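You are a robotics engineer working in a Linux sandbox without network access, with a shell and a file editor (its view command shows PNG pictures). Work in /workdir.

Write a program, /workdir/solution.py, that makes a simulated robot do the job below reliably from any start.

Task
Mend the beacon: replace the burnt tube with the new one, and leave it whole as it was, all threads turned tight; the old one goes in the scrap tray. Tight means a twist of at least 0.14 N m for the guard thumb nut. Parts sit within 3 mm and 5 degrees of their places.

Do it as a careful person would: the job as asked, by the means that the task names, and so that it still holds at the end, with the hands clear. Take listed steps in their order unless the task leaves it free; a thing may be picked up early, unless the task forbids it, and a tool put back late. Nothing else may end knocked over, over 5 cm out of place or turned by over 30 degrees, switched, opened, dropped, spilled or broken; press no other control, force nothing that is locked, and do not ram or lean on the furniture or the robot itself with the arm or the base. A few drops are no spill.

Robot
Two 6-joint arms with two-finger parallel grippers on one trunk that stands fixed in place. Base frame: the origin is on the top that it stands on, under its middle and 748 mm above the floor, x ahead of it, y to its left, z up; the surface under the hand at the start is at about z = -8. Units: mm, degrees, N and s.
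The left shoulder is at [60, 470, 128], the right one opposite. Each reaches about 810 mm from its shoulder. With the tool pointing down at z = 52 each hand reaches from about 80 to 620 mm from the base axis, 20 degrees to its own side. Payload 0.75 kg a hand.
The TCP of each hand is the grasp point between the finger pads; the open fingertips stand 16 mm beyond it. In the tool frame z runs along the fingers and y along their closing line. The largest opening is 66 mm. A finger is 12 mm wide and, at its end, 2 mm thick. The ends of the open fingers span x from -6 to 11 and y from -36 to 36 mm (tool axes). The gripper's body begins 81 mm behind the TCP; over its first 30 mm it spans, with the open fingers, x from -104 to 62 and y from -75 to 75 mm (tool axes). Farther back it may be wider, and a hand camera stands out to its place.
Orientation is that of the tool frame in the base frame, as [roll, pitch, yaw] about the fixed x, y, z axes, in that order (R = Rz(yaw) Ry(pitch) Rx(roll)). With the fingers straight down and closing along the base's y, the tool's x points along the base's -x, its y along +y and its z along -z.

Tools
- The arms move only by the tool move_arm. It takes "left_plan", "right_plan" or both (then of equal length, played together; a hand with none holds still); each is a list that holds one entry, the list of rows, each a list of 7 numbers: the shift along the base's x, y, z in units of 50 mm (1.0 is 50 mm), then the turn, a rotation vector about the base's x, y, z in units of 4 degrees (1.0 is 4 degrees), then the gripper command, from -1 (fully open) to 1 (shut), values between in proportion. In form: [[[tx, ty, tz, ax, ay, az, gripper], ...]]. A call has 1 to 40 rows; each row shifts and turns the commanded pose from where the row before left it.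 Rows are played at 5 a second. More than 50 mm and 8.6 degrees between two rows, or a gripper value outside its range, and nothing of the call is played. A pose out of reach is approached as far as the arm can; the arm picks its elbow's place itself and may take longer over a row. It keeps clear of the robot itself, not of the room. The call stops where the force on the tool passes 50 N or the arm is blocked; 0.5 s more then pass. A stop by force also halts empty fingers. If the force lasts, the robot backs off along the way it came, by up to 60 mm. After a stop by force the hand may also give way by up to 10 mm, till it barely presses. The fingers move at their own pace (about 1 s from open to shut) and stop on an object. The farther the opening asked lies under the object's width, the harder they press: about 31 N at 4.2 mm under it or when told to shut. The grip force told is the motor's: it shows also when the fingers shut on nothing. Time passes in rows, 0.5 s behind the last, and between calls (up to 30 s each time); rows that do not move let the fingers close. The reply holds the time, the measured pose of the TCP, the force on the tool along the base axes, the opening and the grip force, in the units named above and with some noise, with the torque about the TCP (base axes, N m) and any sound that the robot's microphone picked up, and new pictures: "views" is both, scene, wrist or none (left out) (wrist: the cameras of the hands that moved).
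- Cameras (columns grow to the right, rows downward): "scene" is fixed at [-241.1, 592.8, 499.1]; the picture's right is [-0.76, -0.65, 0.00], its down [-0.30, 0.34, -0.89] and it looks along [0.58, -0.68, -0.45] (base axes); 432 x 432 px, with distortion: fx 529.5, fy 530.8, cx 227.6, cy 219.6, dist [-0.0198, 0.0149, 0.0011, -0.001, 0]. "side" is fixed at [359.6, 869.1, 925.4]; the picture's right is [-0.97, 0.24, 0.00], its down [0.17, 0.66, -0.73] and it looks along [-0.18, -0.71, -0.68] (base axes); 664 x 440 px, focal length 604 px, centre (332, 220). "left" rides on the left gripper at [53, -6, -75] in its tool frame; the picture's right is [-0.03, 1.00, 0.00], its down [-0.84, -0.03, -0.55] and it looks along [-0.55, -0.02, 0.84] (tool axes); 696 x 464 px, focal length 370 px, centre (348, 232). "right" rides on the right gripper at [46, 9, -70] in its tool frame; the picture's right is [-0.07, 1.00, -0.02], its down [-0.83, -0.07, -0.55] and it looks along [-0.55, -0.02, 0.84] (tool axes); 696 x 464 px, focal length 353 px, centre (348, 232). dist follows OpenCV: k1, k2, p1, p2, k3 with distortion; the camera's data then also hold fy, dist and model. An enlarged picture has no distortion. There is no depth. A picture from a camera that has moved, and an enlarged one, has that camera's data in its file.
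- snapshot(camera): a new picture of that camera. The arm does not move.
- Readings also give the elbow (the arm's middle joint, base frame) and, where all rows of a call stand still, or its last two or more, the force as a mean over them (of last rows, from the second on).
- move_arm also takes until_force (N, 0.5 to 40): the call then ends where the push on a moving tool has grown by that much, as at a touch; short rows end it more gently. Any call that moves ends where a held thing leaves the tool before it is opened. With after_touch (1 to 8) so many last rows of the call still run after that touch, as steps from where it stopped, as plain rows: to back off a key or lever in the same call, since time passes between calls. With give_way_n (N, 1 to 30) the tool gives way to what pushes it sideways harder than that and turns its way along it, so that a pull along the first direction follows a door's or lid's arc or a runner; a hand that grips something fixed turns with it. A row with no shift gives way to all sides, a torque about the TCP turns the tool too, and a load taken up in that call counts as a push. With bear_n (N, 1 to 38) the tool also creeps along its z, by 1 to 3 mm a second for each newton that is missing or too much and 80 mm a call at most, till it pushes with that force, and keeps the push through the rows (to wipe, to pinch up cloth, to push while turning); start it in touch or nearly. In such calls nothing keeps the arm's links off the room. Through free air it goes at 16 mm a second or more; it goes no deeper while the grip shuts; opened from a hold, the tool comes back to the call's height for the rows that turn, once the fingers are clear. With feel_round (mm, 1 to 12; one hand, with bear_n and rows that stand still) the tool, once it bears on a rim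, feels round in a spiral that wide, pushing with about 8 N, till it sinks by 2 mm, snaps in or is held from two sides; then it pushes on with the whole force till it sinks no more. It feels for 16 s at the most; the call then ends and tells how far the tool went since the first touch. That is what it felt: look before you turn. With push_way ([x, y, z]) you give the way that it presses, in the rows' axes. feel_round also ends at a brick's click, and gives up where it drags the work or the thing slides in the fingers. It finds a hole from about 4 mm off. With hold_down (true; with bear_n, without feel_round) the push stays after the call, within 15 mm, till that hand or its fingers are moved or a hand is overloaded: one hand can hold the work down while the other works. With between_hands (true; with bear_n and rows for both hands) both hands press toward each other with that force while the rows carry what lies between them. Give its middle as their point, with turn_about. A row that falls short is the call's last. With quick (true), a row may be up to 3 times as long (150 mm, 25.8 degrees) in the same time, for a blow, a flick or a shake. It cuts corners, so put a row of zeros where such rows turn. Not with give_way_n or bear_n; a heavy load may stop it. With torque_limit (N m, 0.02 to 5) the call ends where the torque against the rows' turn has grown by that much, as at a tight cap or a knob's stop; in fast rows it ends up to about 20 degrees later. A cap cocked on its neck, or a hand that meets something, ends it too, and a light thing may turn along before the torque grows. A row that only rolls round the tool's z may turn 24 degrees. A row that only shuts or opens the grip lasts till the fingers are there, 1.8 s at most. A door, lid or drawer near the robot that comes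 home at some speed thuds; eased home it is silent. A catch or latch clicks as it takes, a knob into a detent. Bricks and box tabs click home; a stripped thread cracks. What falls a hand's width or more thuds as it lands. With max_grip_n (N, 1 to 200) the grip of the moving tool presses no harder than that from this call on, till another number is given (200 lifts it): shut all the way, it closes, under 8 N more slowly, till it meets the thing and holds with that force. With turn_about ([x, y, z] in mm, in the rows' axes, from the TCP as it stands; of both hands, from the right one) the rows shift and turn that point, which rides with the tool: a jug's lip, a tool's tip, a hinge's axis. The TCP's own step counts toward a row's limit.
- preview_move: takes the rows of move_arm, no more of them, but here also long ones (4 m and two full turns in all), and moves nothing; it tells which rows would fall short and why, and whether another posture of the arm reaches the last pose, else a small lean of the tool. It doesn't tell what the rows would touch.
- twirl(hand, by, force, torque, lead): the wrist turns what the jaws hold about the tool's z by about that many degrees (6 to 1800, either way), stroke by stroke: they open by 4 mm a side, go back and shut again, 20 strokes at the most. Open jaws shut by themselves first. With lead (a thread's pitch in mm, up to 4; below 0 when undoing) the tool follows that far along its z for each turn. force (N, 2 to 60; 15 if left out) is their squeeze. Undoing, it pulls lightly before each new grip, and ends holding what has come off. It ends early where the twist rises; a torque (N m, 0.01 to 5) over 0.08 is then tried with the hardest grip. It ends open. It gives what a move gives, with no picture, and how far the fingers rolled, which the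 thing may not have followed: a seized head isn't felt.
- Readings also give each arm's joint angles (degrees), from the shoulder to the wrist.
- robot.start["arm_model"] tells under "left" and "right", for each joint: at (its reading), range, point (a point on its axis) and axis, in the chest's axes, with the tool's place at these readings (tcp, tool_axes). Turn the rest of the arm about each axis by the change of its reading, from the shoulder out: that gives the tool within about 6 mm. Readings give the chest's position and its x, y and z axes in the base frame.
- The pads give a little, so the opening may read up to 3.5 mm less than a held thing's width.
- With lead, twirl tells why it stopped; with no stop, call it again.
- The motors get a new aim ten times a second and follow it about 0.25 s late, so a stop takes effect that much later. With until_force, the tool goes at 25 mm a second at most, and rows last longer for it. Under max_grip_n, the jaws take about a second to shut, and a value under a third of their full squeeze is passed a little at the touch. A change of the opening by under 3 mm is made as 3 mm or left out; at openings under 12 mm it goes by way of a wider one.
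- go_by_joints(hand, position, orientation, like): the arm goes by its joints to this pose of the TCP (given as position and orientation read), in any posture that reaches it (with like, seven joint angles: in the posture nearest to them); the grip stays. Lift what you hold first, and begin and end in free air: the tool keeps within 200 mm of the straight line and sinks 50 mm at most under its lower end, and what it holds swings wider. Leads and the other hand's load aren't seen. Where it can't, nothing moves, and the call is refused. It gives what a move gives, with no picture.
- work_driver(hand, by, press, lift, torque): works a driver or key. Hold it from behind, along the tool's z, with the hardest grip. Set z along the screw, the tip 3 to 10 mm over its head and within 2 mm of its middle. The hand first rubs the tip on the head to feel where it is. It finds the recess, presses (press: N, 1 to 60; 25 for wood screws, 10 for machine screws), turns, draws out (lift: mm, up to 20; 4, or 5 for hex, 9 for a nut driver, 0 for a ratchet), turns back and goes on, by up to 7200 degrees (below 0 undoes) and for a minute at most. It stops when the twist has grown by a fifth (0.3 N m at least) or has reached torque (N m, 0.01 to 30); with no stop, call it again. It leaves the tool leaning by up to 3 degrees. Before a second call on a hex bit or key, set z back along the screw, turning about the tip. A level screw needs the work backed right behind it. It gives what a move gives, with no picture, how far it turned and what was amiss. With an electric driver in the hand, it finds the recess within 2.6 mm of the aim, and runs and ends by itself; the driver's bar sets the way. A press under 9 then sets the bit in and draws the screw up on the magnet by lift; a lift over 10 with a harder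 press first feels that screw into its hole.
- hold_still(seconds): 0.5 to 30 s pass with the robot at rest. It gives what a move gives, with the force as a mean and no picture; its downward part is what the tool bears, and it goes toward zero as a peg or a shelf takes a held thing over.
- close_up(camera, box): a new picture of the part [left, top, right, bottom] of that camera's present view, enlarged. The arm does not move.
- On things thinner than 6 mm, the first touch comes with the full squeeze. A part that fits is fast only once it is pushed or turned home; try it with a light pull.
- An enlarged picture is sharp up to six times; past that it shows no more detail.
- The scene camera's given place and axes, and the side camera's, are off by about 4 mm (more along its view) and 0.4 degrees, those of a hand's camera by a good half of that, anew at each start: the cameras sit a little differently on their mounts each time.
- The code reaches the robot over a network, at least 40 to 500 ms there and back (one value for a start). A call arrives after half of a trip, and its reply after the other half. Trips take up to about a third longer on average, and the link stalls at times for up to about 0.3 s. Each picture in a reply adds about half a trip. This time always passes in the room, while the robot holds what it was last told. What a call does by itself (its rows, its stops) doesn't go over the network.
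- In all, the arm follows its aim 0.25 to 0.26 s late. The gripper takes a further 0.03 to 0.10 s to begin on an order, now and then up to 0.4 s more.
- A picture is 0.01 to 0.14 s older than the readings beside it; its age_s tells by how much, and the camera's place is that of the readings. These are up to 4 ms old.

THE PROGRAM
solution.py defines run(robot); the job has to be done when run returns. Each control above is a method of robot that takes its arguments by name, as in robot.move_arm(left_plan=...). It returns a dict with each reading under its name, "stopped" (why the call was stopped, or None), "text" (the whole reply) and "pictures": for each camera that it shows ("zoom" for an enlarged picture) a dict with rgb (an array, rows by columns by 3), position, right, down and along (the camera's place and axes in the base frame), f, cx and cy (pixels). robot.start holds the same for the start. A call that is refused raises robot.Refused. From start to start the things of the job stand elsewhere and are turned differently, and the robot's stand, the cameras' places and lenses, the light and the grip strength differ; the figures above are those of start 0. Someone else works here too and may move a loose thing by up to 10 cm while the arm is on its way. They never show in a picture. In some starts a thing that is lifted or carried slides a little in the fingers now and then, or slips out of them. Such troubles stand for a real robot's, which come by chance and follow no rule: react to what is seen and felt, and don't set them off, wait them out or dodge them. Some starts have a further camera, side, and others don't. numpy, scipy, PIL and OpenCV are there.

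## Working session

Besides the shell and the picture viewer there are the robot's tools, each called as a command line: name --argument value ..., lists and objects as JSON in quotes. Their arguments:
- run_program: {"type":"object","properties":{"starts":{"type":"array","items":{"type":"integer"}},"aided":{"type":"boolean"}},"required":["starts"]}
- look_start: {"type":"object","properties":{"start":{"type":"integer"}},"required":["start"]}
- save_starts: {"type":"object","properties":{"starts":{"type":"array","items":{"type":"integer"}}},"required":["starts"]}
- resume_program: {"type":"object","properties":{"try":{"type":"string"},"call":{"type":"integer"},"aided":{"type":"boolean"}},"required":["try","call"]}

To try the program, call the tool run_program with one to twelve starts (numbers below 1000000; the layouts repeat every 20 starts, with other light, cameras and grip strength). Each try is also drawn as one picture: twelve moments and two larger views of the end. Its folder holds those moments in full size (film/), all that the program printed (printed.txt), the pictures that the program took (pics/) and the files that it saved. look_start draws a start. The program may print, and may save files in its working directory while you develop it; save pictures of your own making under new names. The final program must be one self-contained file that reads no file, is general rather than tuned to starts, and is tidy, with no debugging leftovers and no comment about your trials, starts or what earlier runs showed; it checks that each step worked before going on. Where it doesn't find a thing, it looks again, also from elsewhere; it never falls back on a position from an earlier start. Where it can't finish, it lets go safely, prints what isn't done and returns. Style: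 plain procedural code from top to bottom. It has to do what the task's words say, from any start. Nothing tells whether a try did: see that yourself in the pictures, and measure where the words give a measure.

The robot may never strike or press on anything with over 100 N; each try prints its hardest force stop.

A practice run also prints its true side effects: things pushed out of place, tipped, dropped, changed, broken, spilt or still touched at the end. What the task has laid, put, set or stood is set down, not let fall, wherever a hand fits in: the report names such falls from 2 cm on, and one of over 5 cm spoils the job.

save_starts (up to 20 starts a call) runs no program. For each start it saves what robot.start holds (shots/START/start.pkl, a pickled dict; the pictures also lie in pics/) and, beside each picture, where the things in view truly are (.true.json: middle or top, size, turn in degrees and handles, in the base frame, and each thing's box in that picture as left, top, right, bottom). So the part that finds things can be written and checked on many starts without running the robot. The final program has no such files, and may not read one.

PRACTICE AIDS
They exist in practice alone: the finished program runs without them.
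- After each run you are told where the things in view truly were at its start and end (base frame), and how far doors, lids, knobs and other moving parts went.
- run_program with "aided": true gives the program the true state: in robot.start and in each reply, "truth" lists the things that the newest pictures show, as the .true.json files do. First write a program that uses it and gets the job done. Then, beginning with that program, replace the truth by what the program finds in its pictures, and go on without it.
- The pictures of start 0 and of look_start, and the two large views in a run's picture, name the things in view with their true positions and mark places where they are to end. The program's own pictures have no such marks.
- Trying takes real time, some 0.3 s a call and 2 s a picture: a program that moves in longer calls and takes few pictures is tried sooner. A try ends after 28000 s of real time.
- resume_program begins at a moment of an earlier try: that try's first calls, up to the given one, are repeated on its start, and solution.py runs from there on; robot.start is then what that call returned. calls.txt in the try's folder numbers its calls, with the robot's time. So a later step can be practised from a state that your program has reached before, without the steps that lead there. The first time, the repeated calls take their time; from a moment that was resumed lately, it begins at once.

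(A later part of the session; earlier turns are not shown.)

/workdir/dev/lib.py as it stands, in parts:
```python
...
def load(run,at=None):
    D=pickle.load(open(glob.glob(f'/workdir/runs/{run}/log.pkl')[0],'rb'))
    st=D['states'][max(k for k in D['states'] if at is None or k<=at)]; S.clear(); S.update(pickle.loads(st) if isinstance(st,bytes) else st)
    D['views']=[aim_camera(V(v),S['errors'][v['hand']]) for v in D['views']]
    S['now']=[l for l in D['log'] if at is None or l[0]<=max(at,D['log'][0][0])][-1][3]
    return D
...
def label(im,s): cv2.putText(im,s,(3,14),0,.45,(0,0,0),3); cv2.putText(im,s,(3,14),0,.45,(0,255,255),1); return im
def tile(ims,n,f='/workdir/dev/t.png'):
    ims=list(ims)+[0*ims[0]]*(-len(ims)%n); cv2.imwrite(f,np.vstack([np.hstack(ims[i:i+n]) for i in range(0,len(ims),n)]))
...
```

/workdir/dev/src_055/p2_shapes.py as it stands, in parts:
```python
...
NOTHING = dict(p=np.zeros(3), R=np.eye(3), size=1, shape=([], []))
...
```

run_program --starts '[146,147,148,149,150,151,152,153,154,155,156,157]' --aided false

```text
start 146: the program ran to its end; ended at 1753 s after 1205 calls; force stops 0; side effects: none; picture: runs/055_start146/film.png
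truly, at the start (base frame, mm): beacon base middle [175.0, 117.0, 25.0], turned -92.0 degrees; new tube middle [348.0, 323.0, 12.0], turned 132.0 degrees; amber dome middle [175.0, 117.0, 69.0], turned -92.0 degrees; wire guard middle [175.0, 117.0, 82.0], turned -92.0 degrees; guard thumb nut middle [177.0, 177.0, 46.0], turned -92.0 degrees; guard thumb nut middle [172.0, 57.0, 47.0], turned 20.0 degrees; scrap top [215.0, -211.0, 0.0], turned 97.0 degrees; alarm clock middle [464.0, -557.0, 73.0], turned -57.0 degrees; fuse bin middle [519.0, 437.0, 54.0], turned -85.0 degrees; leaflet middle [453.0, -165.0, 128.0], turned -101.0 degrees; spare tube holder middle [335.0, 176.0, 6.0], turned -125.0 degrees; scrap tray middle [215.0, -211.0, 14.0], turned 97.0 degrees; speaker middle [606.0, 745.0, 81.0], turned -117.0 degrees
truly, at the end (base frame, mm): beacon base middle [171.0, 119.0, 25.0], turned -90.0 degrees; new tube middle [171.0, 119.0, 51.0], turned -90.0 degrees; amber dome middle [171.0, 119.0, 69.0], turned -89.0 degrees; wire guard middle [172.0, 119.0, 82.0], turned -90.0 degrees; guard thumb nut middle [171.0, 179.0, 46.0], turned -95.0 degrees; guard thumb nut middle [172.0, 59.0, 46.0], turned -81.0 degrees; burnt tube middle [222.0, -207.0, 16.0], turned 90.0 degrees; scrap top [215.0, -210.0, 0.0], turned 97.0 degrees; leaflet middle [453.0, -165.0, 128.0], turned -101.0 degrees; fuse bin middle [519.0, 437.0, 54.0], turned -85.0 degrees; scrap tray middle [215.0, -210.0, 14.0], turned 97.0 degrees; spare tube holder middle [335.0, 176.0, 6.0], turned -125.0 degrees; alarm clock middle [464.0, -557.0, 73.0], turned -57.0 degrees

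start 147: the program ran to its end; ended at 1855 s after 1261 calls; force stops 0; side effects: none; picture: runs/055_start147/film.png
truly, at the start (base frame, mm): beacon base middle [150.0, 6.0, 24.0], turned -89.0 degrees; new tube middle [208.0, 336.0, 11.0], turned -176.0 degrees; amber dome middle [150.0, 6.0, 66.0], turned -89.0 degrees; wire guard middle [150.0, 6.0, 80.0], turned -89.0 degrees; guard thumb nut middle [149.0, 64.0, 44.0], turned -89.0 degrees; guard thumb nut middle [150.0, -53.0, 44.0], turned 51.0 degrees; scrap top [259.0, -253.0, 0.0], turned -105.0 degrees; leaflet middle [471.0, 152.0, 135.0], turned -96.0 degrees; scrap tray middle [259.0, -253.0, 13.0], turned -105.0 degrees; spare tube holder middle [312.0, 406.0, 34.0], turned 140.0 degrees; alarm clock middle [483.0, -537.0, 67.0], turned -127.0 degrees
truly, at the end (base frame, mm): beacon base middle [135.0, 1.0, 24.0], turned -89.0 degrees; new tube middle [135.0, 1.0, 49.0], turned -89.0 degrees; amber dome middle [137.0, 1.0, 66.0], turned -89.0 degrees; wire guard middle [135.0, 1.0, 80.0], turned -90.0 degrees; guard thumb nut middle [134.0, 59.0, 44.0], turned -57.0 degrees; guard thumb nut middle [136.0, -58.0, 44.0], turned 107.0 degrees; burnt tube middle [244.0, -266.0, 15.0], turned -96.0 degrees; scrap top [259.0, -253.0, 0.0], turned -105.0 degrees; spare tube holder middle [312.0, 406.0, 34.0], turned 140.0 degrees; scrap tray middle [259.0, -253.0, 13.0], turned -105.0 degrees; leaflet middle [471.0, 152.0, 135.0], turned -96.0 degrees; alarm clock middle [483.0, -537.0, 67.0], turned -127.0 degrees; fuse bin middle [477.0, 583.0, 63.0], turned -102.0 degrees

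start 148: the program ran to its end; ended at 1825 s after 1179 calls; force stops 0; side effects: none; picture: runs/055_start148/film.png
truly, at the start (base frame, mm): beacon base middle [245.0, 81.0, 18.0], turned -133.0 degrees; new tube middle [259.0, 218.0, 6.0], turned 60.0 degrees; amber dome middle [245.0, 81.0, 60.0], turned -133.0 degrees; wire guard middle [245.0, 81.0, 73.0], turned -133.0 degrees; guard thumb nut middle [285.0, 123.0, 38.0], turned -133.0 degrees; guard thumb nut middle [205.0, 39.0, 39.0], turned 12.0 degrees; scrap top [359.0, -204.0, -5.0], turned -88.0 degrees; leaflet middle [550.0, 124.0, 128.0], turned -94.0 degrees; scrap tray middle [359.0, -204.0, 10.0], turned -88.0 degrees; spare tube holder middle [374.0, 439.0, 0.0], turned -133.0 degrees
truly, at the end (base frame, mm): beacon base middle [245.0, 82.0, 18.0], turned -140.0 degrees; new tube middle [245.0, 82.0, 43.0], turned -140.0 degrees; amber dome middle [244.0, 83.0, 60.0], turned -140.0 degrees; wire guard middle [245.0, 82.0, 73.0], turned -141.0 degrees; guard thumb nut middle [289.0, 119.0, 38.0], turned -173.0 degrees; guard thumb nut middle [200.0, 46.0, 38.0], turned -109.0 degrees; burnt tube middle [364.0, -214.0, 10.0], turned -105.0 degrees; scrap top [359.0, -204.0, -5.0], turned -88.0 degrees; spare tube holder middle [374.0, 439.0, 0.0], turned -133.0 degrees; scrap tray middle [359.0, -204.0, 10.0], turned -88.0 degrees; leaflet middle [550.0, 124.0, 128.0], turned -94.0 degrees; fuse bin middle [534.0, 586.0, 49.0], turned -48.0 degrees; alarm clock middle [633.0, -384.0, 71.0], turned -93.0 degrees

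start 149: the program ran to its end; ended at 2347 s after 1393 calls; force stops 0; side effects: none; picture: runs/055_start149/film.png
truly, at the start (base frame, mm): beacon base middle [133.0, 111.0, 25.0], turned -99.0 degrees; new tube middle [254.0, -83.0, 13.0], turned -178.0 degrees; amber dome middle [133.0, 111.0, 67.0], turned -99.0 degrees; wire guard middle [133.0, 111.0, 81.0], turned -99.0 degrees; guard thumb nut middle [142.0, 168.0, 46.0], turned 169.0 degrees; guard thumb nut middle [124.0, 54.0, 45.0], turned -99.0 degrees; scrap top [146.0, -209.0, 2.0], turned -74.0 degrees; alarm clock middle [423.0, -662.0, 80.0], turned -113.0 degrees; leaflet middle [476.0, -161.0, 127.0], turned -95.0 degrees; spare tube holder middle [352.0, 215.0, 7.0], turned -148.0 degrees; fuse bin middle [527.0, 412.0, 63.0], turned -102.0 degrees; scrap tray middle [146.0, -209.0, 14.0], turned -74.0 degrees
truly, at the end (base frame, mm): beacon base middle [141.0, 107.0, 25.0], turned -106.0 degrees; new tube middle [141.0, 107.0, 50.0], turned -106.0 degrees; amber dome middle [141.0, 107.0, 67.0], turned -103.0 degrees; wire guard middle [141.0, 107.0, 80.0], turned -106.0 degrees; guard thumb nut middle [157.0, 163.0, 45.0], turned 60.0 degrees; guard thumb nut middle [125.0, 51.0, 45.0], turned -43.0 degrees; burnt tube middle [125.0, -202.0, 17.0], turned -120.0 degrees; scrap top [147.0, -208.0, 2.0], turned -74.0 degrees; leaflet middle [476.0, -161.0, 127.0], turned -95.0 degrees; fuse bin middle [527.0, 412.0, 63.0], turned -102.0 degrees; spare tube holder middle [352.0, 215.0, 7.0], turned -148.0 degrees; scrap tray middle [147.0, -208.0, 14.0], turned -74.0 degrees; alarm clock middle [423.0, -662.0, 80.0], turned -113.0 degrees

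start 150: the program ran to its end; ended at 2131 s after 1261 calls; force stops 0; side effects: none; picture: runs/055_start150/film.png
truly, at the start (base frame, mm): beacon base middle [286.0, 94.0, 27.0], turned -120.0 degrees; new tube middle [285.0, 227.0, 14.0], turned -43.0 degrees; amber dome middle [287.0, 95.0, 73.0], turned -122.0 degrees; wire guard middle [286.0, 94.0, 87.0], turned -120.0 degrees; guard thumb nut middle [317.0, 148.0, 49.0], turned -120.0 degrees; guard thumb nut middle [255.0, 40.0, 50.0], turned -166.0 degrees; scrap top [229.0, -145.0, 2.0], turned -171.0 degrees; spare tube holder middle [380.0, 284.0, 8.0], turned -45.0 degrees; leaflet middle [512.0, -22.0, 139.0], turned -107.0 degrees; scrap tray middle [229.0, -145.0, 14.0], turned -171.0 degrees; fuse bin middle [634.0, 415.0, 61.0], turned -82.0 degrees
truly, at the end (base frame, mm): beacon base middle [282.0, 97.0, 27.0], turned -114.0 degrees; new tube middle [282.0, 97.0, 54.0], turned -114.0 degrees; amber dome middle [283.0, 96.0, 73.0], turned -117.0 degrees; wire guard middle [283.0, 97.0, 87.0], turned -114.0 degrees; guard thumb nut middle [308.0, 154.0, 49.0], turned 34.0 degrees; guard thumb nut middle [256.0, 41.0, 49.0], turned -16.0 degrees; burnt tube middle [233.0, -143.0, 30.0], turned 45.0 degrees; scrap top [229.0, -145.0, 2.0], turned -171.0 degrees; spare tube holder middle [380.0, 284.0, 8.0], turned -45.0 degrees; alarm clock middle [426.0, -568.0, 76.0], turned -172.0 degrees; scrap tray middle [229.0, -145.0, 14.0], turned -171.0 degrees; fuse bin middle [634.0, 415.0, 61.0], turned -82.0 degrees; leaflet middle [512.0, -22.0, 139.0], turned -107.0 degrees

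start 151: the program ran to its end; ended at 2181 s after 1218 calls; force stops 0; side effects: none; picture: runs/055_start151/film.png
truly, at the start (base frame, mm): beacon base middle [186.0, 166.0, 24.0], turned -29.0 degrees; new tube middle [344.0, 224.0, 11.0], turned 31.0 degrees; amber dome middle [186.0, 166.0, 67.0], turned -29.0 degrees; wire guard middle [186.0, 166.0, 81.0], turned -29.0 degrees; guard thumb nut middle [134.0, 195.0, 46.0], turned 172.0 degrees; guard thumb nut middle [238.0, 137.0, 45.0], turned 85.0 degrees; scrap top [249.0, -52.0, 0.0], turned -121.0 degrees; alarm clock middle [438.0, -503.0, 68.0], turned -100.0 degrees; spare tube holder middle [365.0, 357.0, 6.0], turned -71.0 degrees; fuse bin middle [562.0, 530.0, 59.0], turned -97.0 degrees
truly, at the end (base frame, mm): beacon base middle [180.0, 164.0, 24.0], turned -24.0 degrees; new tube middle [180.0, 164.0, 50.0], turned -24.0 degrees; amber dome middle [180.0, 167.0, 67.0], turned -24.0 degrees; wire guard middle [179.0, 165.0, 81.0], turned -23.0 degrees; guard thumb nut middle [125.0, 188.0, 45.0], turned 162.0 degrees; guard thumb nut middle [234.0, 141.0, 45.0], turned -53.0 degrees; burnt tube middle [253.0, -70.0, 16.0], turned -174.0 degrees; scrap top [249.0, -52.0, 0.0], turned -121.0 degrees; spare tube holder middle [365.0, 357.0, 6.0], turned -71.0 degrees; alarm clock middle [438.0, -503.0, 68.0], turned -100.0 degrees; fuse bin middle [562.0, 530.0, 59.0], turned -97.0 degrees; scrap tray middle [249.0, -52.0, 13.0], turned -121.0 degrees

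start 152: the program ran to its end; ended at 1738 s after 1234 calls; force stops 0; side effects: none; picture: runs/055_start152/film.png
truly, at the start (base frame, mm): beacon base middle [226.0, 201.0, 22.0], turned -91.0 degrees; new tube middle [262.0, 487.0, 9.0], turned 12.0 degrees; amber dome middle [226.0, 201.0, 64.0], turned -91.0 degrees; wire guard middle [226.0, 201.0, 78.0], turned -91.0 degrees; guard thumb nut middle [228.0, 260.0, 42.0], turned -91.0 degrees; guard thumb nut middle [225.0, 143.0, 44.0], turned -55.0 degrees; scrap top [193.0, 9.0, -2.0], turned -158.0 degrees; scrap tray middle [193.0, 9.0, 11.0], turned -158.0 degrees; leaflet middle [513.0, 115.0, 123.0], turned -77.0 degrees; spare tube holder middle [290.0, 399.0, 32.0], turned -138.0 degrees; fuse bin middle [440.0, 617.0, 54.0], turned -95.0 degrees
truly, at the end (base frame, mm): beacon base middle [242.0, 199.0, 22.0], turned -100.0 degrees; new tube middle [242.0, 199.0, 47.0], turned -100.0 degrees; amber dome middle [241.0, 199.0, 64.0], turned -103.0 degrees; wire guard middle [243.0, 199.0, 78.0], turned -100.0 degrees; guard thumb nut middle [252.0, 257.0, 42.0], turned -157.0 degrees; guard thumb nut middle [231.0, 141.0, 42.0], turned 168.0 degrees; burnt tube middle [173.0, -7.0, 13.0], turned 177.0 degrees; scrap top [193.0, 8.0, -2.0], turned -158.0 degrees; spare tube holder middle [290.0, 399.0, 32.0], turned -138.0 degrees; fuse bin middle [440.0, 617.0, 54.0], turned -95.0 degrees; leaflet middle [513.0, 115.0, 123.0], turned -77.0 degrees; alarm clock middle [649.0, -322.0, 75.0], turned -82.0 degrees

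start 153: the program ran to its end; ended at 1893 s after 1304 calls; force stops 0; side effects: none; picture: runs/055_start153/film.png
truly, at the start (base frame, mm): beacon base middle [201.0, 54.0, 25.0], turned -129.0 degrees; new tube middle [185.0, 318.0, 12.0], turned 42.0 degrees; amber dome middle [201.0, 54.0, 69.0], turned -129.0 degrees; wire guard middle [201.0, 54.0, 83.0], turned -129.0 degrees; guard thumb nut middle [239.0, 101.0, 46.0], turned -129.0 degrees; guard thumb nut middle [163.0, 7.0, 46.0], turned -129.0 degrees; scrap top [381.0, -252.0, 1.0], turned -86.0 degrees; scrap tray middle [381.0, -252.0, 15.0], turned -86.0 degrees; leaflet middle [567.0, -15.0, 135.0], turned -94.0 degrees; spare tube holder middle [452.0, 353.0, 36.0], turned -52.0 degrees
truly, at the end (base frame, mm): beacon base middle [200.0, 53.0, 25.0], turned -143.0 degrees; new tube middle [200.0, 53.0, 51.0], turned -143.0 degrees; amber dome middle [200.0, 53.0, 69.0], turned -141.0 degrees; wire guard middle [200.0, 52.0, 83.0], turned -143.0 degrees; guard thumb nut middle [248.0, 90.0, 46.0], turned 141.0 degrees; guard thumb nut middle [152.0, 17.0, 46.0], turned 130.0 degrees; burnt tube middle [387.0, -243.0, 28.0], turned -20.0 degrees; scrap top [381.0, -252.0, 1.0], turned -86.0 degrees; spare tube holder middle [452.0, 353.0, 36.0], turned -52.0 degrees; scrap tray middle [381.0, -252.0, 15.0], turned -86.0 degrees; alarm clock middle [522.0, -498.0, 70.0], turned -89.0 degrees; fuse bin middle [605.0, 526.0, 61.0], turned -44.0 degrees

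start 154: the program ran to its end; ended at 2177 s after 1405 calls; force stops 0; side effects: none; picture: runs/055_start154/film.png
truly, at the start (base frame, mm): beacon base middle [300.0, 183.0, 24.0], turned -96.0 degrees; new tube middle [377.0, -53.0, 11.0], turned -76.0 degrees; amber dome middle [301.0, 183.0, 69.0], turned -97.0 degrees; wire guard middle [300.0, 183.0, 83.0], turned -96.0 degrees; guard thumb nut middle [306.0, 244.0, 47.0], turned 127.0 degrees; guard thumb nut middle [293.0, 122.0, 45.0], turned -96.0 degrees; scrap top [305.0, -173.0, -2.0], turned -64.0 degrees; spare tube holder middle [478.0, 242.0, 5.0], turned -123.0 degrees; fuse bin middle [613.0, 464.0, 56.0], turned -91.0 degrees; alarm clock middle [546.0, -604.0, 67.0], turned -112.0 degrees; scrap tray middle [305.0, -173.0, 11.0], turned -64.0 degrees
truly, at the end (base frame, mm): beacon base middle [304.0, 180.0, 24.0], turned -108.0 degrees; new tube middle [304.0, 180.0, 50.0], turned -108.0 degrees; amber dome middle [304.0, 180.0, 69.0], turned -109.0 degrees; wire guard middle [305.0, 180.0, 83.0], turned -109.0 degrees; guard thumb nut middle [323.0, 239.0, 45.0], turned 169.0 degrees; guard thumb nut middle [285.0, 122.0, 45.0], turned -69.0 degrees; burnt tube middle [303.0, -155.0, 26.0], turned 92.0 degrees; scrap top [305.0, -173.0, -2.0], turned -64.0 degrees; scrap tray middle [305.0, -173.0, 11.0], turned -64.0 degrees; spare tube holder middle [478.0, 242.0, 5.0], turned -123.0 degrees; leaflet middle [576.0, -124.0, 125.0], turned -103.0 degrees; fuse bin middle [613.0, 464.0, 56.0], turned -91.0 degrees

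start 155: the program ran to its end; ended at 2041 s after 1212 calls; force stops 0; side effects: none; picture: runs/055_start155/film.png
truly, at the start (base frame, mm): beacon base middle [161.0, 46.0, 24.0], turned -65.0 degrees; new tube middle [30.0, 223.0, 11.0], turned -119.0 degrees; amber dome middle [160.0, 47.0, 68.0], turned -65.0 degrees; wire guard middle [160.0, 47.0, 81.0], turned -65.0 degrees; guard thumb nut middle [135.0, 100.0, 46.0], turned -108.0 degrees; guard thumb nut middle [186.0, -8.0, 45.0], turned 107.0 degrees; scrap top [185.0, -234.0, 0.0], turned -89.0 degrees; leaflet middle [380.0, -4.0, 131.0], turned -91.0 degrees; spare tube holder middle [267.0, 336.0, 35.0], turned -23.0 degrees; scrap tray middle [185.0, -234.0, 15.0], turned -89.0 degrees
truly, at the end (base frame, mm): beacon base middle [162.0, 46.0, 24.0], turned -67.0 degrees; new tube middle [162.0, 46.0, 50.0], turned -67.0 degrees; amber dome middle [161.0, 48.0, 68.0], turned -65.0 degrees; wire guard middle [162.0, 47.0, 81.0], turned -68.0 degrees; guard thumb nut middle [138.0, 101.0, 45.0], turned -23.0 degrees; guard thumb nut middle [185.0, -9.0, 45.0], turned -134.0 degrees; burnt tube middle [189.0, -228.0, 28.0], turned 111.0 degrees; scrap top [185.0, -234.0, 0.0], turned -89.0 degrees; spare tube holder middle [267.0, 336.0, 35.0], turned -23.0 degrees; alarm clock middle [384.0, -496.0, 77.0], turned -122.0 degrees; scrap tray middle [185.0, -234.0, 15.0], turned -89.0 degrees; leaflet middle [380.0, -4.0, 131.0], turned -91.0 degrees

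start 156: the program ran to its end; ended at 2228 s after 1534 calls; force stops 0; side effects: none; picture: runs/055_start156/film.png
truly, at the start (base frame, mm): beacon base middle [218.0, 113.0, 24.0], turned -48.0 degrees; new tube middle [116.0, 226.0, 12.0], turned -102.0 degrees; amber dome middle [218.0, 113.0, 67.0], turned -48.0 degrees; wire guard middle [218.0, 113.0, 80.0], turned -48.0 degrees; guard thumb nut middle [179.0, 156.0, 45.0], turned -37.0 degrees; guard thumb nut middle [258.0, 70.0, 46.0], turned 98.0 degrees; scrap top [345.0, -169.0, 1.0], turned -81.0 degrees; leaflet middle [470.0, 123.0, 132.0], turned -76.0 degrees; scrap tray middle [345.0, -169.0, 14.0], turned -81.0 degrees; spare tube holder middle [234.0, 424.0, 6.0], turned -100.0 degrees; alarm clock middle [629.0, -299.0, 70.0], turned -49.0 degrees; fuse bin middle [336.0, 659.0, 63.0], turned -128.0 degrees
truly, at the end (base frame, mm): beacon base middle [282.0, 70.0, 24.0], turned 17.0 degrees; new tube middle [282.0, 70.0, 49.0], turned 17.0 degrees; amber dome middle [282.0, 71.0, 67.0], turned 14.0 degrees; wire guard middle [283.0, 70.0, 80.0], turned 17.0 degrees; guard thumb nut middle [226.0, 53.0, 44.0], turned 153.0 degrees; guard thumb nut middle [338.0, 87.0, 44.0], turned -72.0 degrees; burnt tube middle [340.0, -167.0, 27.0], turned 156.0 degrees; scrap top [345.0, -169.0, 1.0], turned -81.0 degrees; spare tube holder middle [234.0, 424.0, 6.0], turned -100.0 degrees; scrap tray middle [345.0, -169.0, 14.0], turned -81.0 degrees; leaflet middle [474.0, 124.0, 132.0], turned -76.0 degrees; fuse bin middle [336.0, 659.0, 63.0], turned -128.0 degrees; alarm clock middle [629.0, -299.0, 70.0], turned -49.0 degrees

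start 157: the program ran to its end; ended at 1917 s after 1199 calls; force stops 0; side effects: none; picture: runs/055_start157/film.png
truly, at the start (base frame, mm): beacon base middle [252.0, -43.0, 23.0], turned -84.0 degrees; new tube middle [141.0, 142.0, 10.0], turned 125.0 degrees; amber dome middle [252.0, -43.0, 67.0], turned -84.0 degrees; wire guard middle [252.0, -43.0, 80.0], turned -84.0 degrees; guard thumb nut middle [246.0, 17.0, 46.0], turned -19.0 degrees; guard thumb nut middle [258.0, -102.0, 45.0], turned -142.0 degrees; scrap top [343.0, -207.0, -1.0], turned -78.0 degrees; scrap tray middle [343.0, -207.0, 12.0], turned -78.0 degrees; leaflet middle [472.0, 129.0, 132.0], turned -87.0 degrees; alarm clock middle [516.0, -434.0, 71.0], turned -66.0 degrees; spare tube holder middle [293.0, 387.0, 5.0], turned -80.0 degrees
truly, at the end (base frame, mm): beacon base middle [268.0, -39.0, 23.0], turned -81.0 degrees; new tube middle [268.0, -39.0, 49.0], turned -81.0 degrees; amber dome middle [267.0, -39.0, 67.0], turned -80.0 degrees; wire guard middle [269.0, -40.0, 80.0], turned -82.0 degrees; guard thumb nut middle [259.0, 20.0, 44.0], turned 55.0 degrees; guard thumb nut middle [277.0, -99.0, 44.0], turned -176.0 degrees; burnt tube middle [333.0, -195.0, 26.0], turned 90.0 degrees; scrap top [343.0, -207.0, -1.0], turned -78.0 degrees; spare tube holder middle [293.0, 387.0, 5.0], turned -80.0 degrees; scrap tray middle [343.0, -207.0, 12.0], turned -78.0 degrees; alarm clock middle [516.0, -434.0, 71.0], turned -66.0 degrees; leaflet middle [472.0, 129.0, 132.0], turned -87.0 degrees; fuse bin middle [434.0, 599.0, 56.0], turned -57.0 degrees
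```

```bash
cd /workdir; cat runs/055_*/printed.txt | head; ls runs/055_start151 runs/055_start151/film; ls runs/055_start151/pics | wc -l; ls runs/055_start151/pics | tail -4; f=$(ls runs/055_start151/pics/*.json | tail -1); cat $f | head -40; tail -3 runs/055_start151/calls.txt | cut -c1-300
```

```text
runs/055_start151:
calls.txt
film
film.png
pics
printed.txt
solution.py

runs/055_start151/film:
00_0s.png
01_53s.png
02_128s.png
03_194s.png
04_310s.png
05_520s.png
06_805s.png
07_1044s.png
08_1284s.png
09_1501s.png
10_1858s.png
11_2181s.png
424
995_left.json
995_left.png
998_left.json
998_left.png
{"position": [192.9, 143.3, 137.6], "right": [0.1319, 0.9912, 0.0047], "down": [0.8796, -0.1193, 0.4605], "along": [0.4571, -0.0567, -0.8876], "f": 350.0, "cx": 348.0, "cy": 232.0, "age_s": 0.081}1216 2175.2 s move_arm
1217 2176.8 s move_arm
1218 2180.4 s move_arm
```

View /workdir/runs/055_start156/film.png

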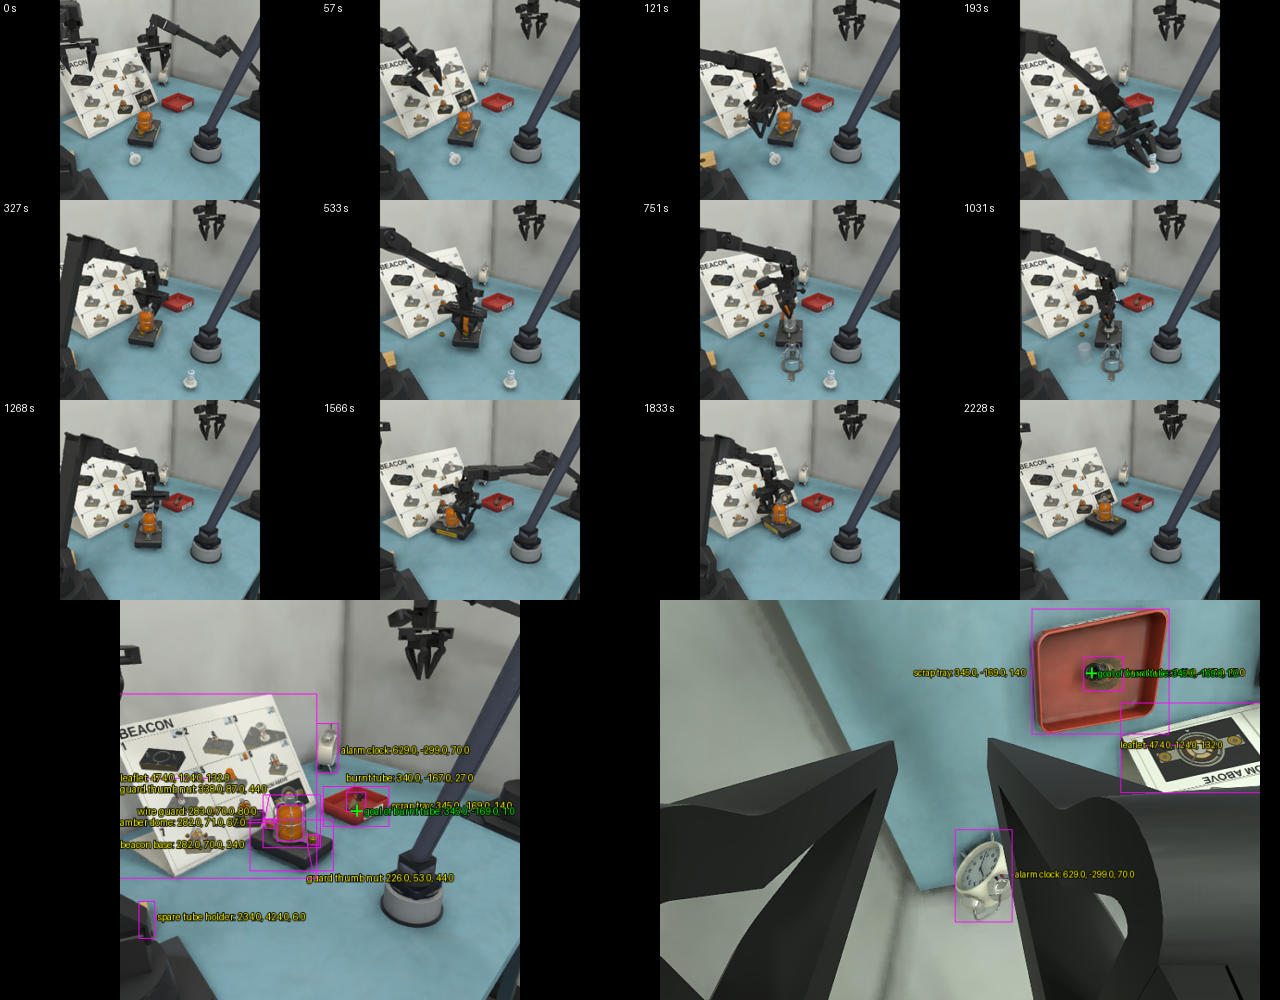

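```bash
cd /workdir && cat dev/basemove.py; cat > dev/cp.py <<'E'
"""cp.py RUN t0 t1 [step]: tile the pictures of a clean run between two times"""
exec(open('/workdir/dev/lib.py').read())
import os
a=sys.argv[1:]; T={int(l.split()[0]):float(l.split()[1]) for l in open(f'runs/{a[0]}/calls.txt') if l[0].isdigit()}
fs=sorted((int(os.path.basename(f).split('_')[0]),f) for f in glob.glob(f'runs/{a[0]}/pics/*.png'))
fs=[(n,f) for n,f in fs if n and float(a[1])<=T[n]<=float(a[2])][::int(a[3]) if len(a)>3 else 1]
K=float(os.environ.get('K',.35)); print(len(fs))
tile([label(cv2.resize(cv2.imread(f),None,fx=K,fy=K,interpolation=cv2.INTER_AREA),'%d %.0fs'%(n,T[n])) for n,f in fs],int(os.environ.get('N',6)))
E
python dev/cp.py 055_start156 1268 1560
cat > dev/dome.py <<'E'
"""dome.py RUN...: dome and guard offsets from the base's middle, from the last hand pictures of clean runs"""
exec(open('/workdir/dev/lib.py').read())
import os
def pv(f):
    c=json.load(open(f[:-3]+'json')); rgb=cv2.imread(f)[:,:,::-1].copy()
    return dict(rgb=rgb,image=cv2.GaussianBlur(rgb.astype(np.float32),(0,0),.8),C=np.array(c['position']),R=Rotation.from_matrix(np.array([c['right'],c['down'],c['along']]).T).as_matrix(),f=c['f'],centre=np.array([c['cx'],c['cy']])-.5,fingers=NOTHING,hand='left')
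E
cp dev/t.png dev/a.png; python dev/cp.py 055_start151 1330 1700
```

```text
"""basemove.py PREFIX: when the base moved"""
exec(open('/workdir/dev/lib.py').read())
import re
for pre in sys.argv[1:]:
  for r in sorted(glob.glob('/workdir/runs/%s*'%pre)):
    D=pickle.load(open(r+'/log.pkl','rb')); last=None; out=[]
    marks=[(int(m[1]),m[2]) for m in re.finditer(r'\[(\d+) \S+ MARK (\w+\(.{0,16})',open(r+'/say.txt').read())]
    for n,c,k,rep in D['log']:
        if c!='snapshot': continue
        for t in rep.get('truth') or []:
            if t['name']=='beacon base':
                x=np.r_[t['centre'][:2],t['yaw']]
                if last is not None and (norm((x-last[1])[:2])>7 or abs(wrap(x[2]-last[1][2]))>7): out.append('%d-%d %s %s'%(last[0],n,wrap(x-last[1]).astype(int),[m for a,m in marks if a<n][-1][:14]))
                last=n,x
    print(r.split('/')[-1],'; '.join(out))Traceback (most recent call last):
  File "/workdir/dev/cp.py", line 6, in <module>
    fs=[(n,f) for n,f in fs if n and float(a[1])<=T[n]<=float(a[2])][::int(a[3]) if len(a)>3 else 1]
                                                  ~^^^
KeyError: 1536
Traceback (most recent call last):
  File "/workdir/dev/cp.py", line 6, in <module>
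    fs=[(n,f) for n,f in fs if n and float(a[1])<=T[n]<=float(a[2])][::int(a[3]) if len(a)>3 else 1]
                                                  ~^^^
KeyError: 1219
```

View /workdir/dev/a.png

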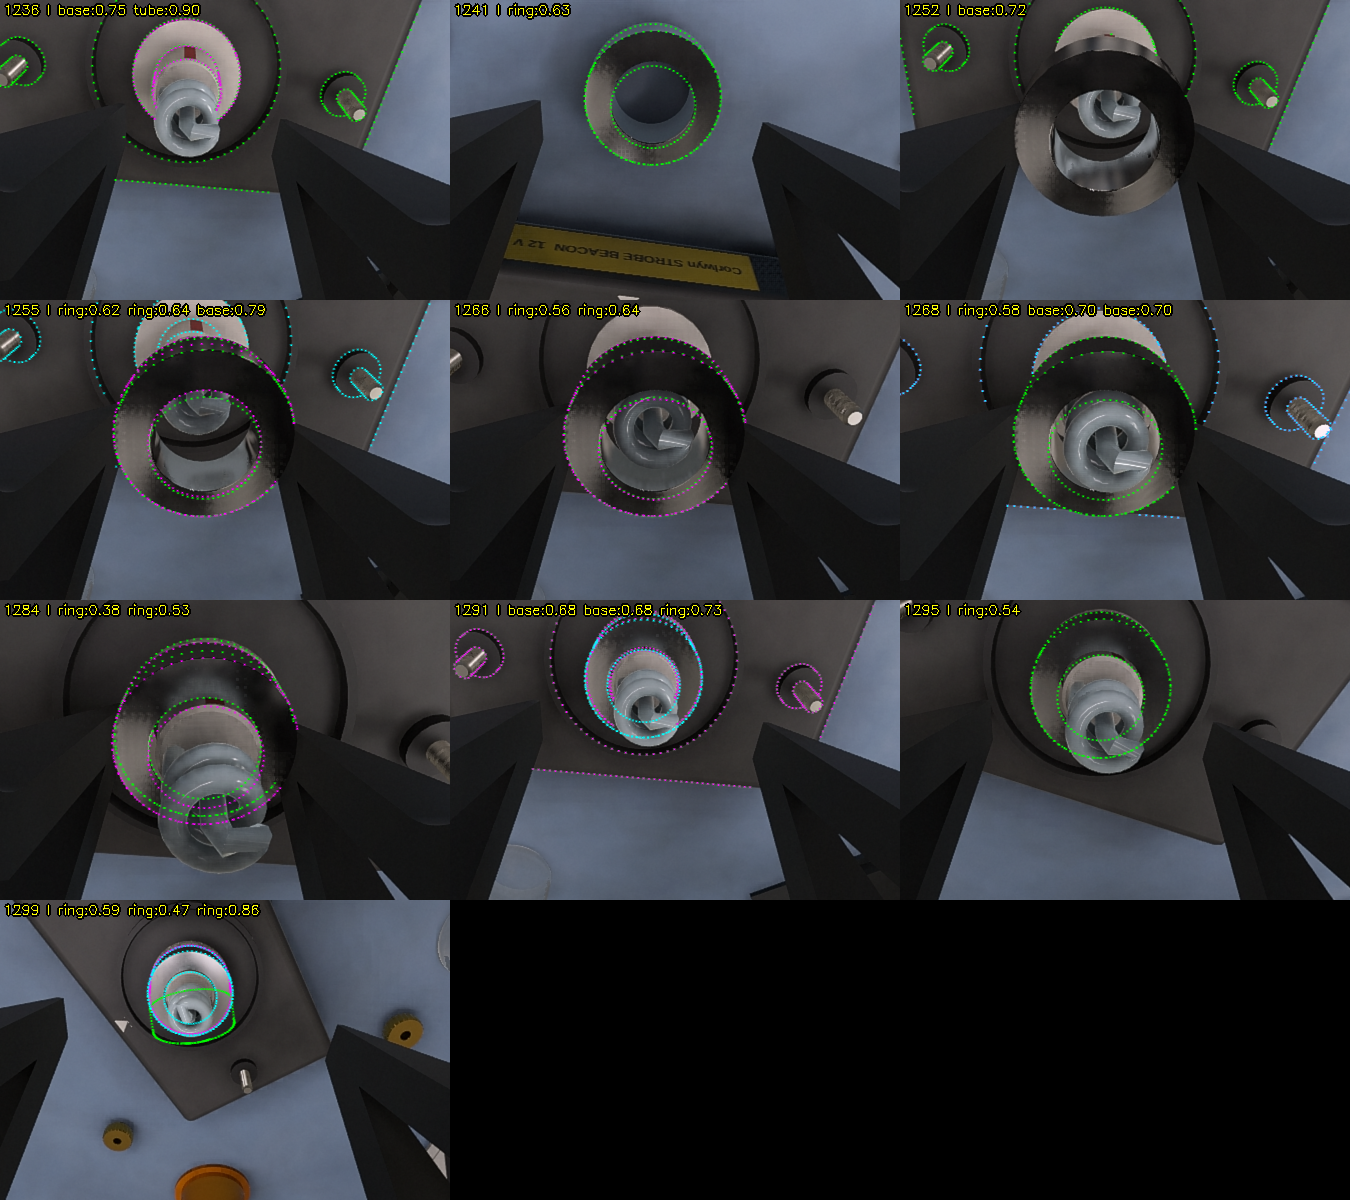

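View /workdir/dev/t.png

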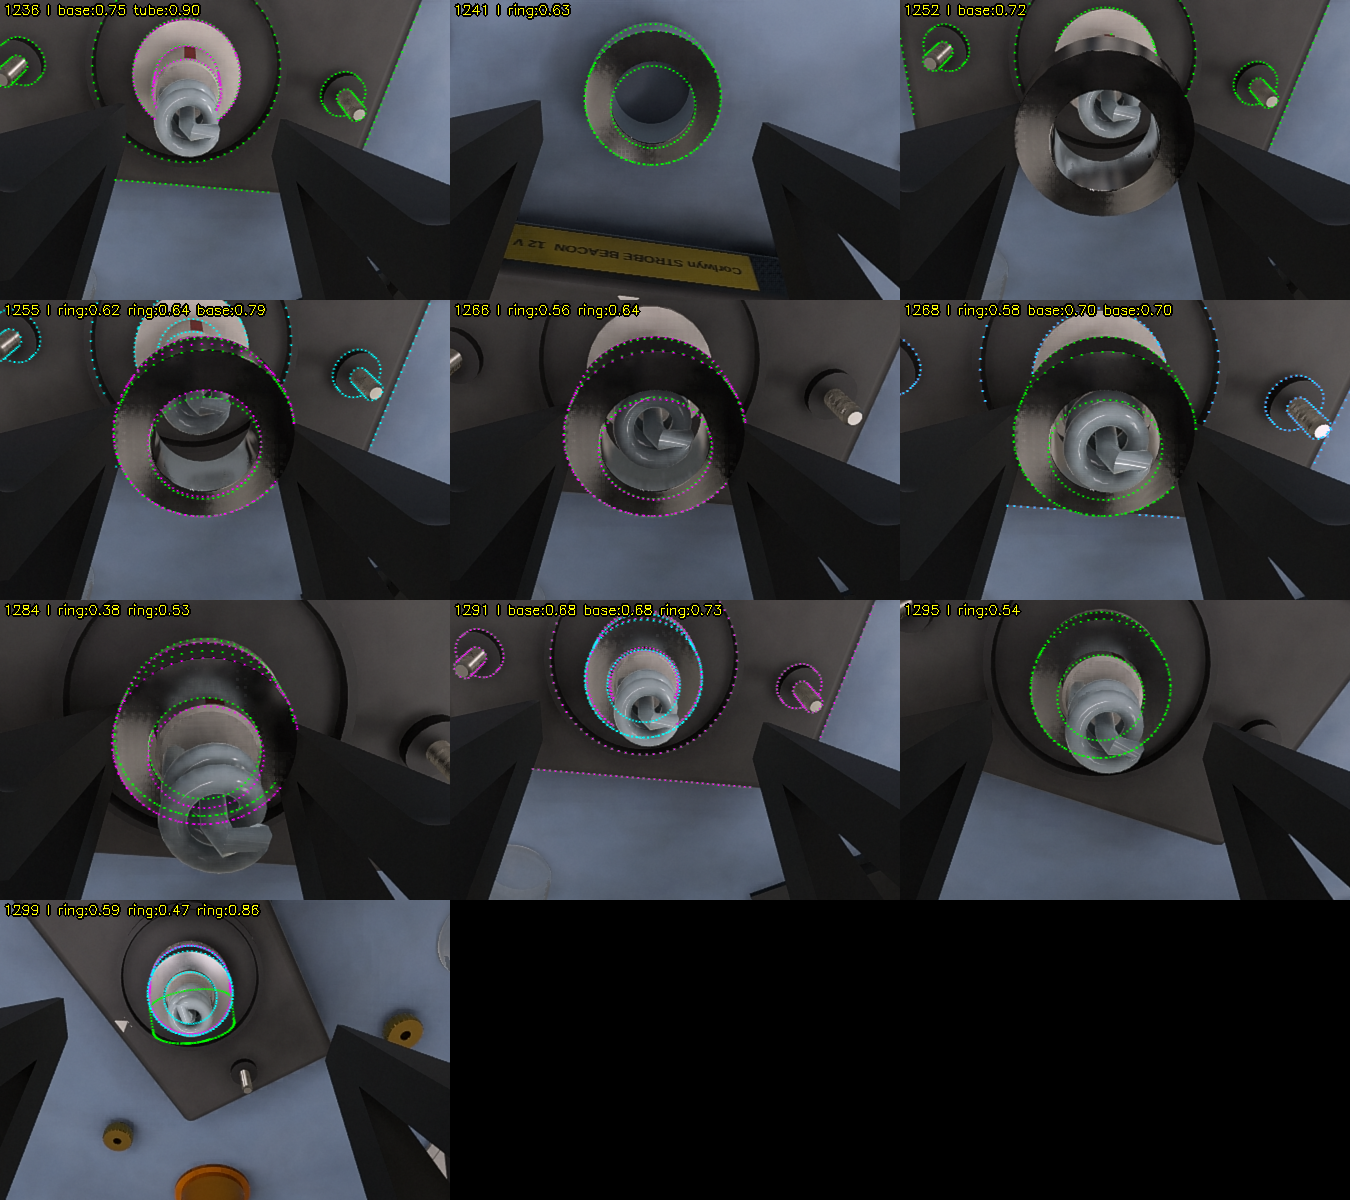

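```bash
cd /workdir && sed -i 's/if n and float/if n in T and float/' dev/cp.py && python dev/cp.py 055_start156 1268 1560 && cp dev/t.png dev/a.png; for i in 1 2 3; do :; done; python dev/basemove.py 046 050 051 053 | awk 'NF>1' | cut -c1-420
```

```text
29
046_start66 915-919 [ 26   5 -25] turn_tight(rig; 930-939 [-9 14  5] turn_tight(rig; 1036-1040 [-14   8 -17] turn_tight(lef
046_start77 1140-1181 [-2 -7  2] put_on(right s; 1219-1249 [-1 -7  2] put_on(right s
046_start79 229-237 [-11   7 -10] take_off(left 
050_start81 1316-1325 [ 6  6 12] turn_tight(rig
050_start83 906-910 [ 2 10 -3] turn_tight(rig
050_start86 239-248 [3 7 1] take_off(left ; 942-946 [ 20  -1 -19] turn_tight(rig; 977-985 [ 13 -12 -16] turn_tight(rig
050_start93 1058-1066 [-9  8 13] turn_tight(lef
050_start97 1237-1247 [21  6 19] turn_tight(lef
051_start115 1036-1044 [ 7  1 -9] turn_tight(rig
051_start82 472-518 [ 5 17 -1] pull_tube()
053_start128 947-952 [ 12  -8 -17] turn_tight(lef; 1085-1089 [-10  21 -23] turn_tight(lef
053_start129 1065-1073 [-10   3   8] turn_tight(rig; 1109-1118 [-18   4  20] turn_tight(rig; 1138-1145 [ 13   1 -16] turn_tight(rig
053_start130 1022-1032 [-9  1 10] turn_tight(lef
```

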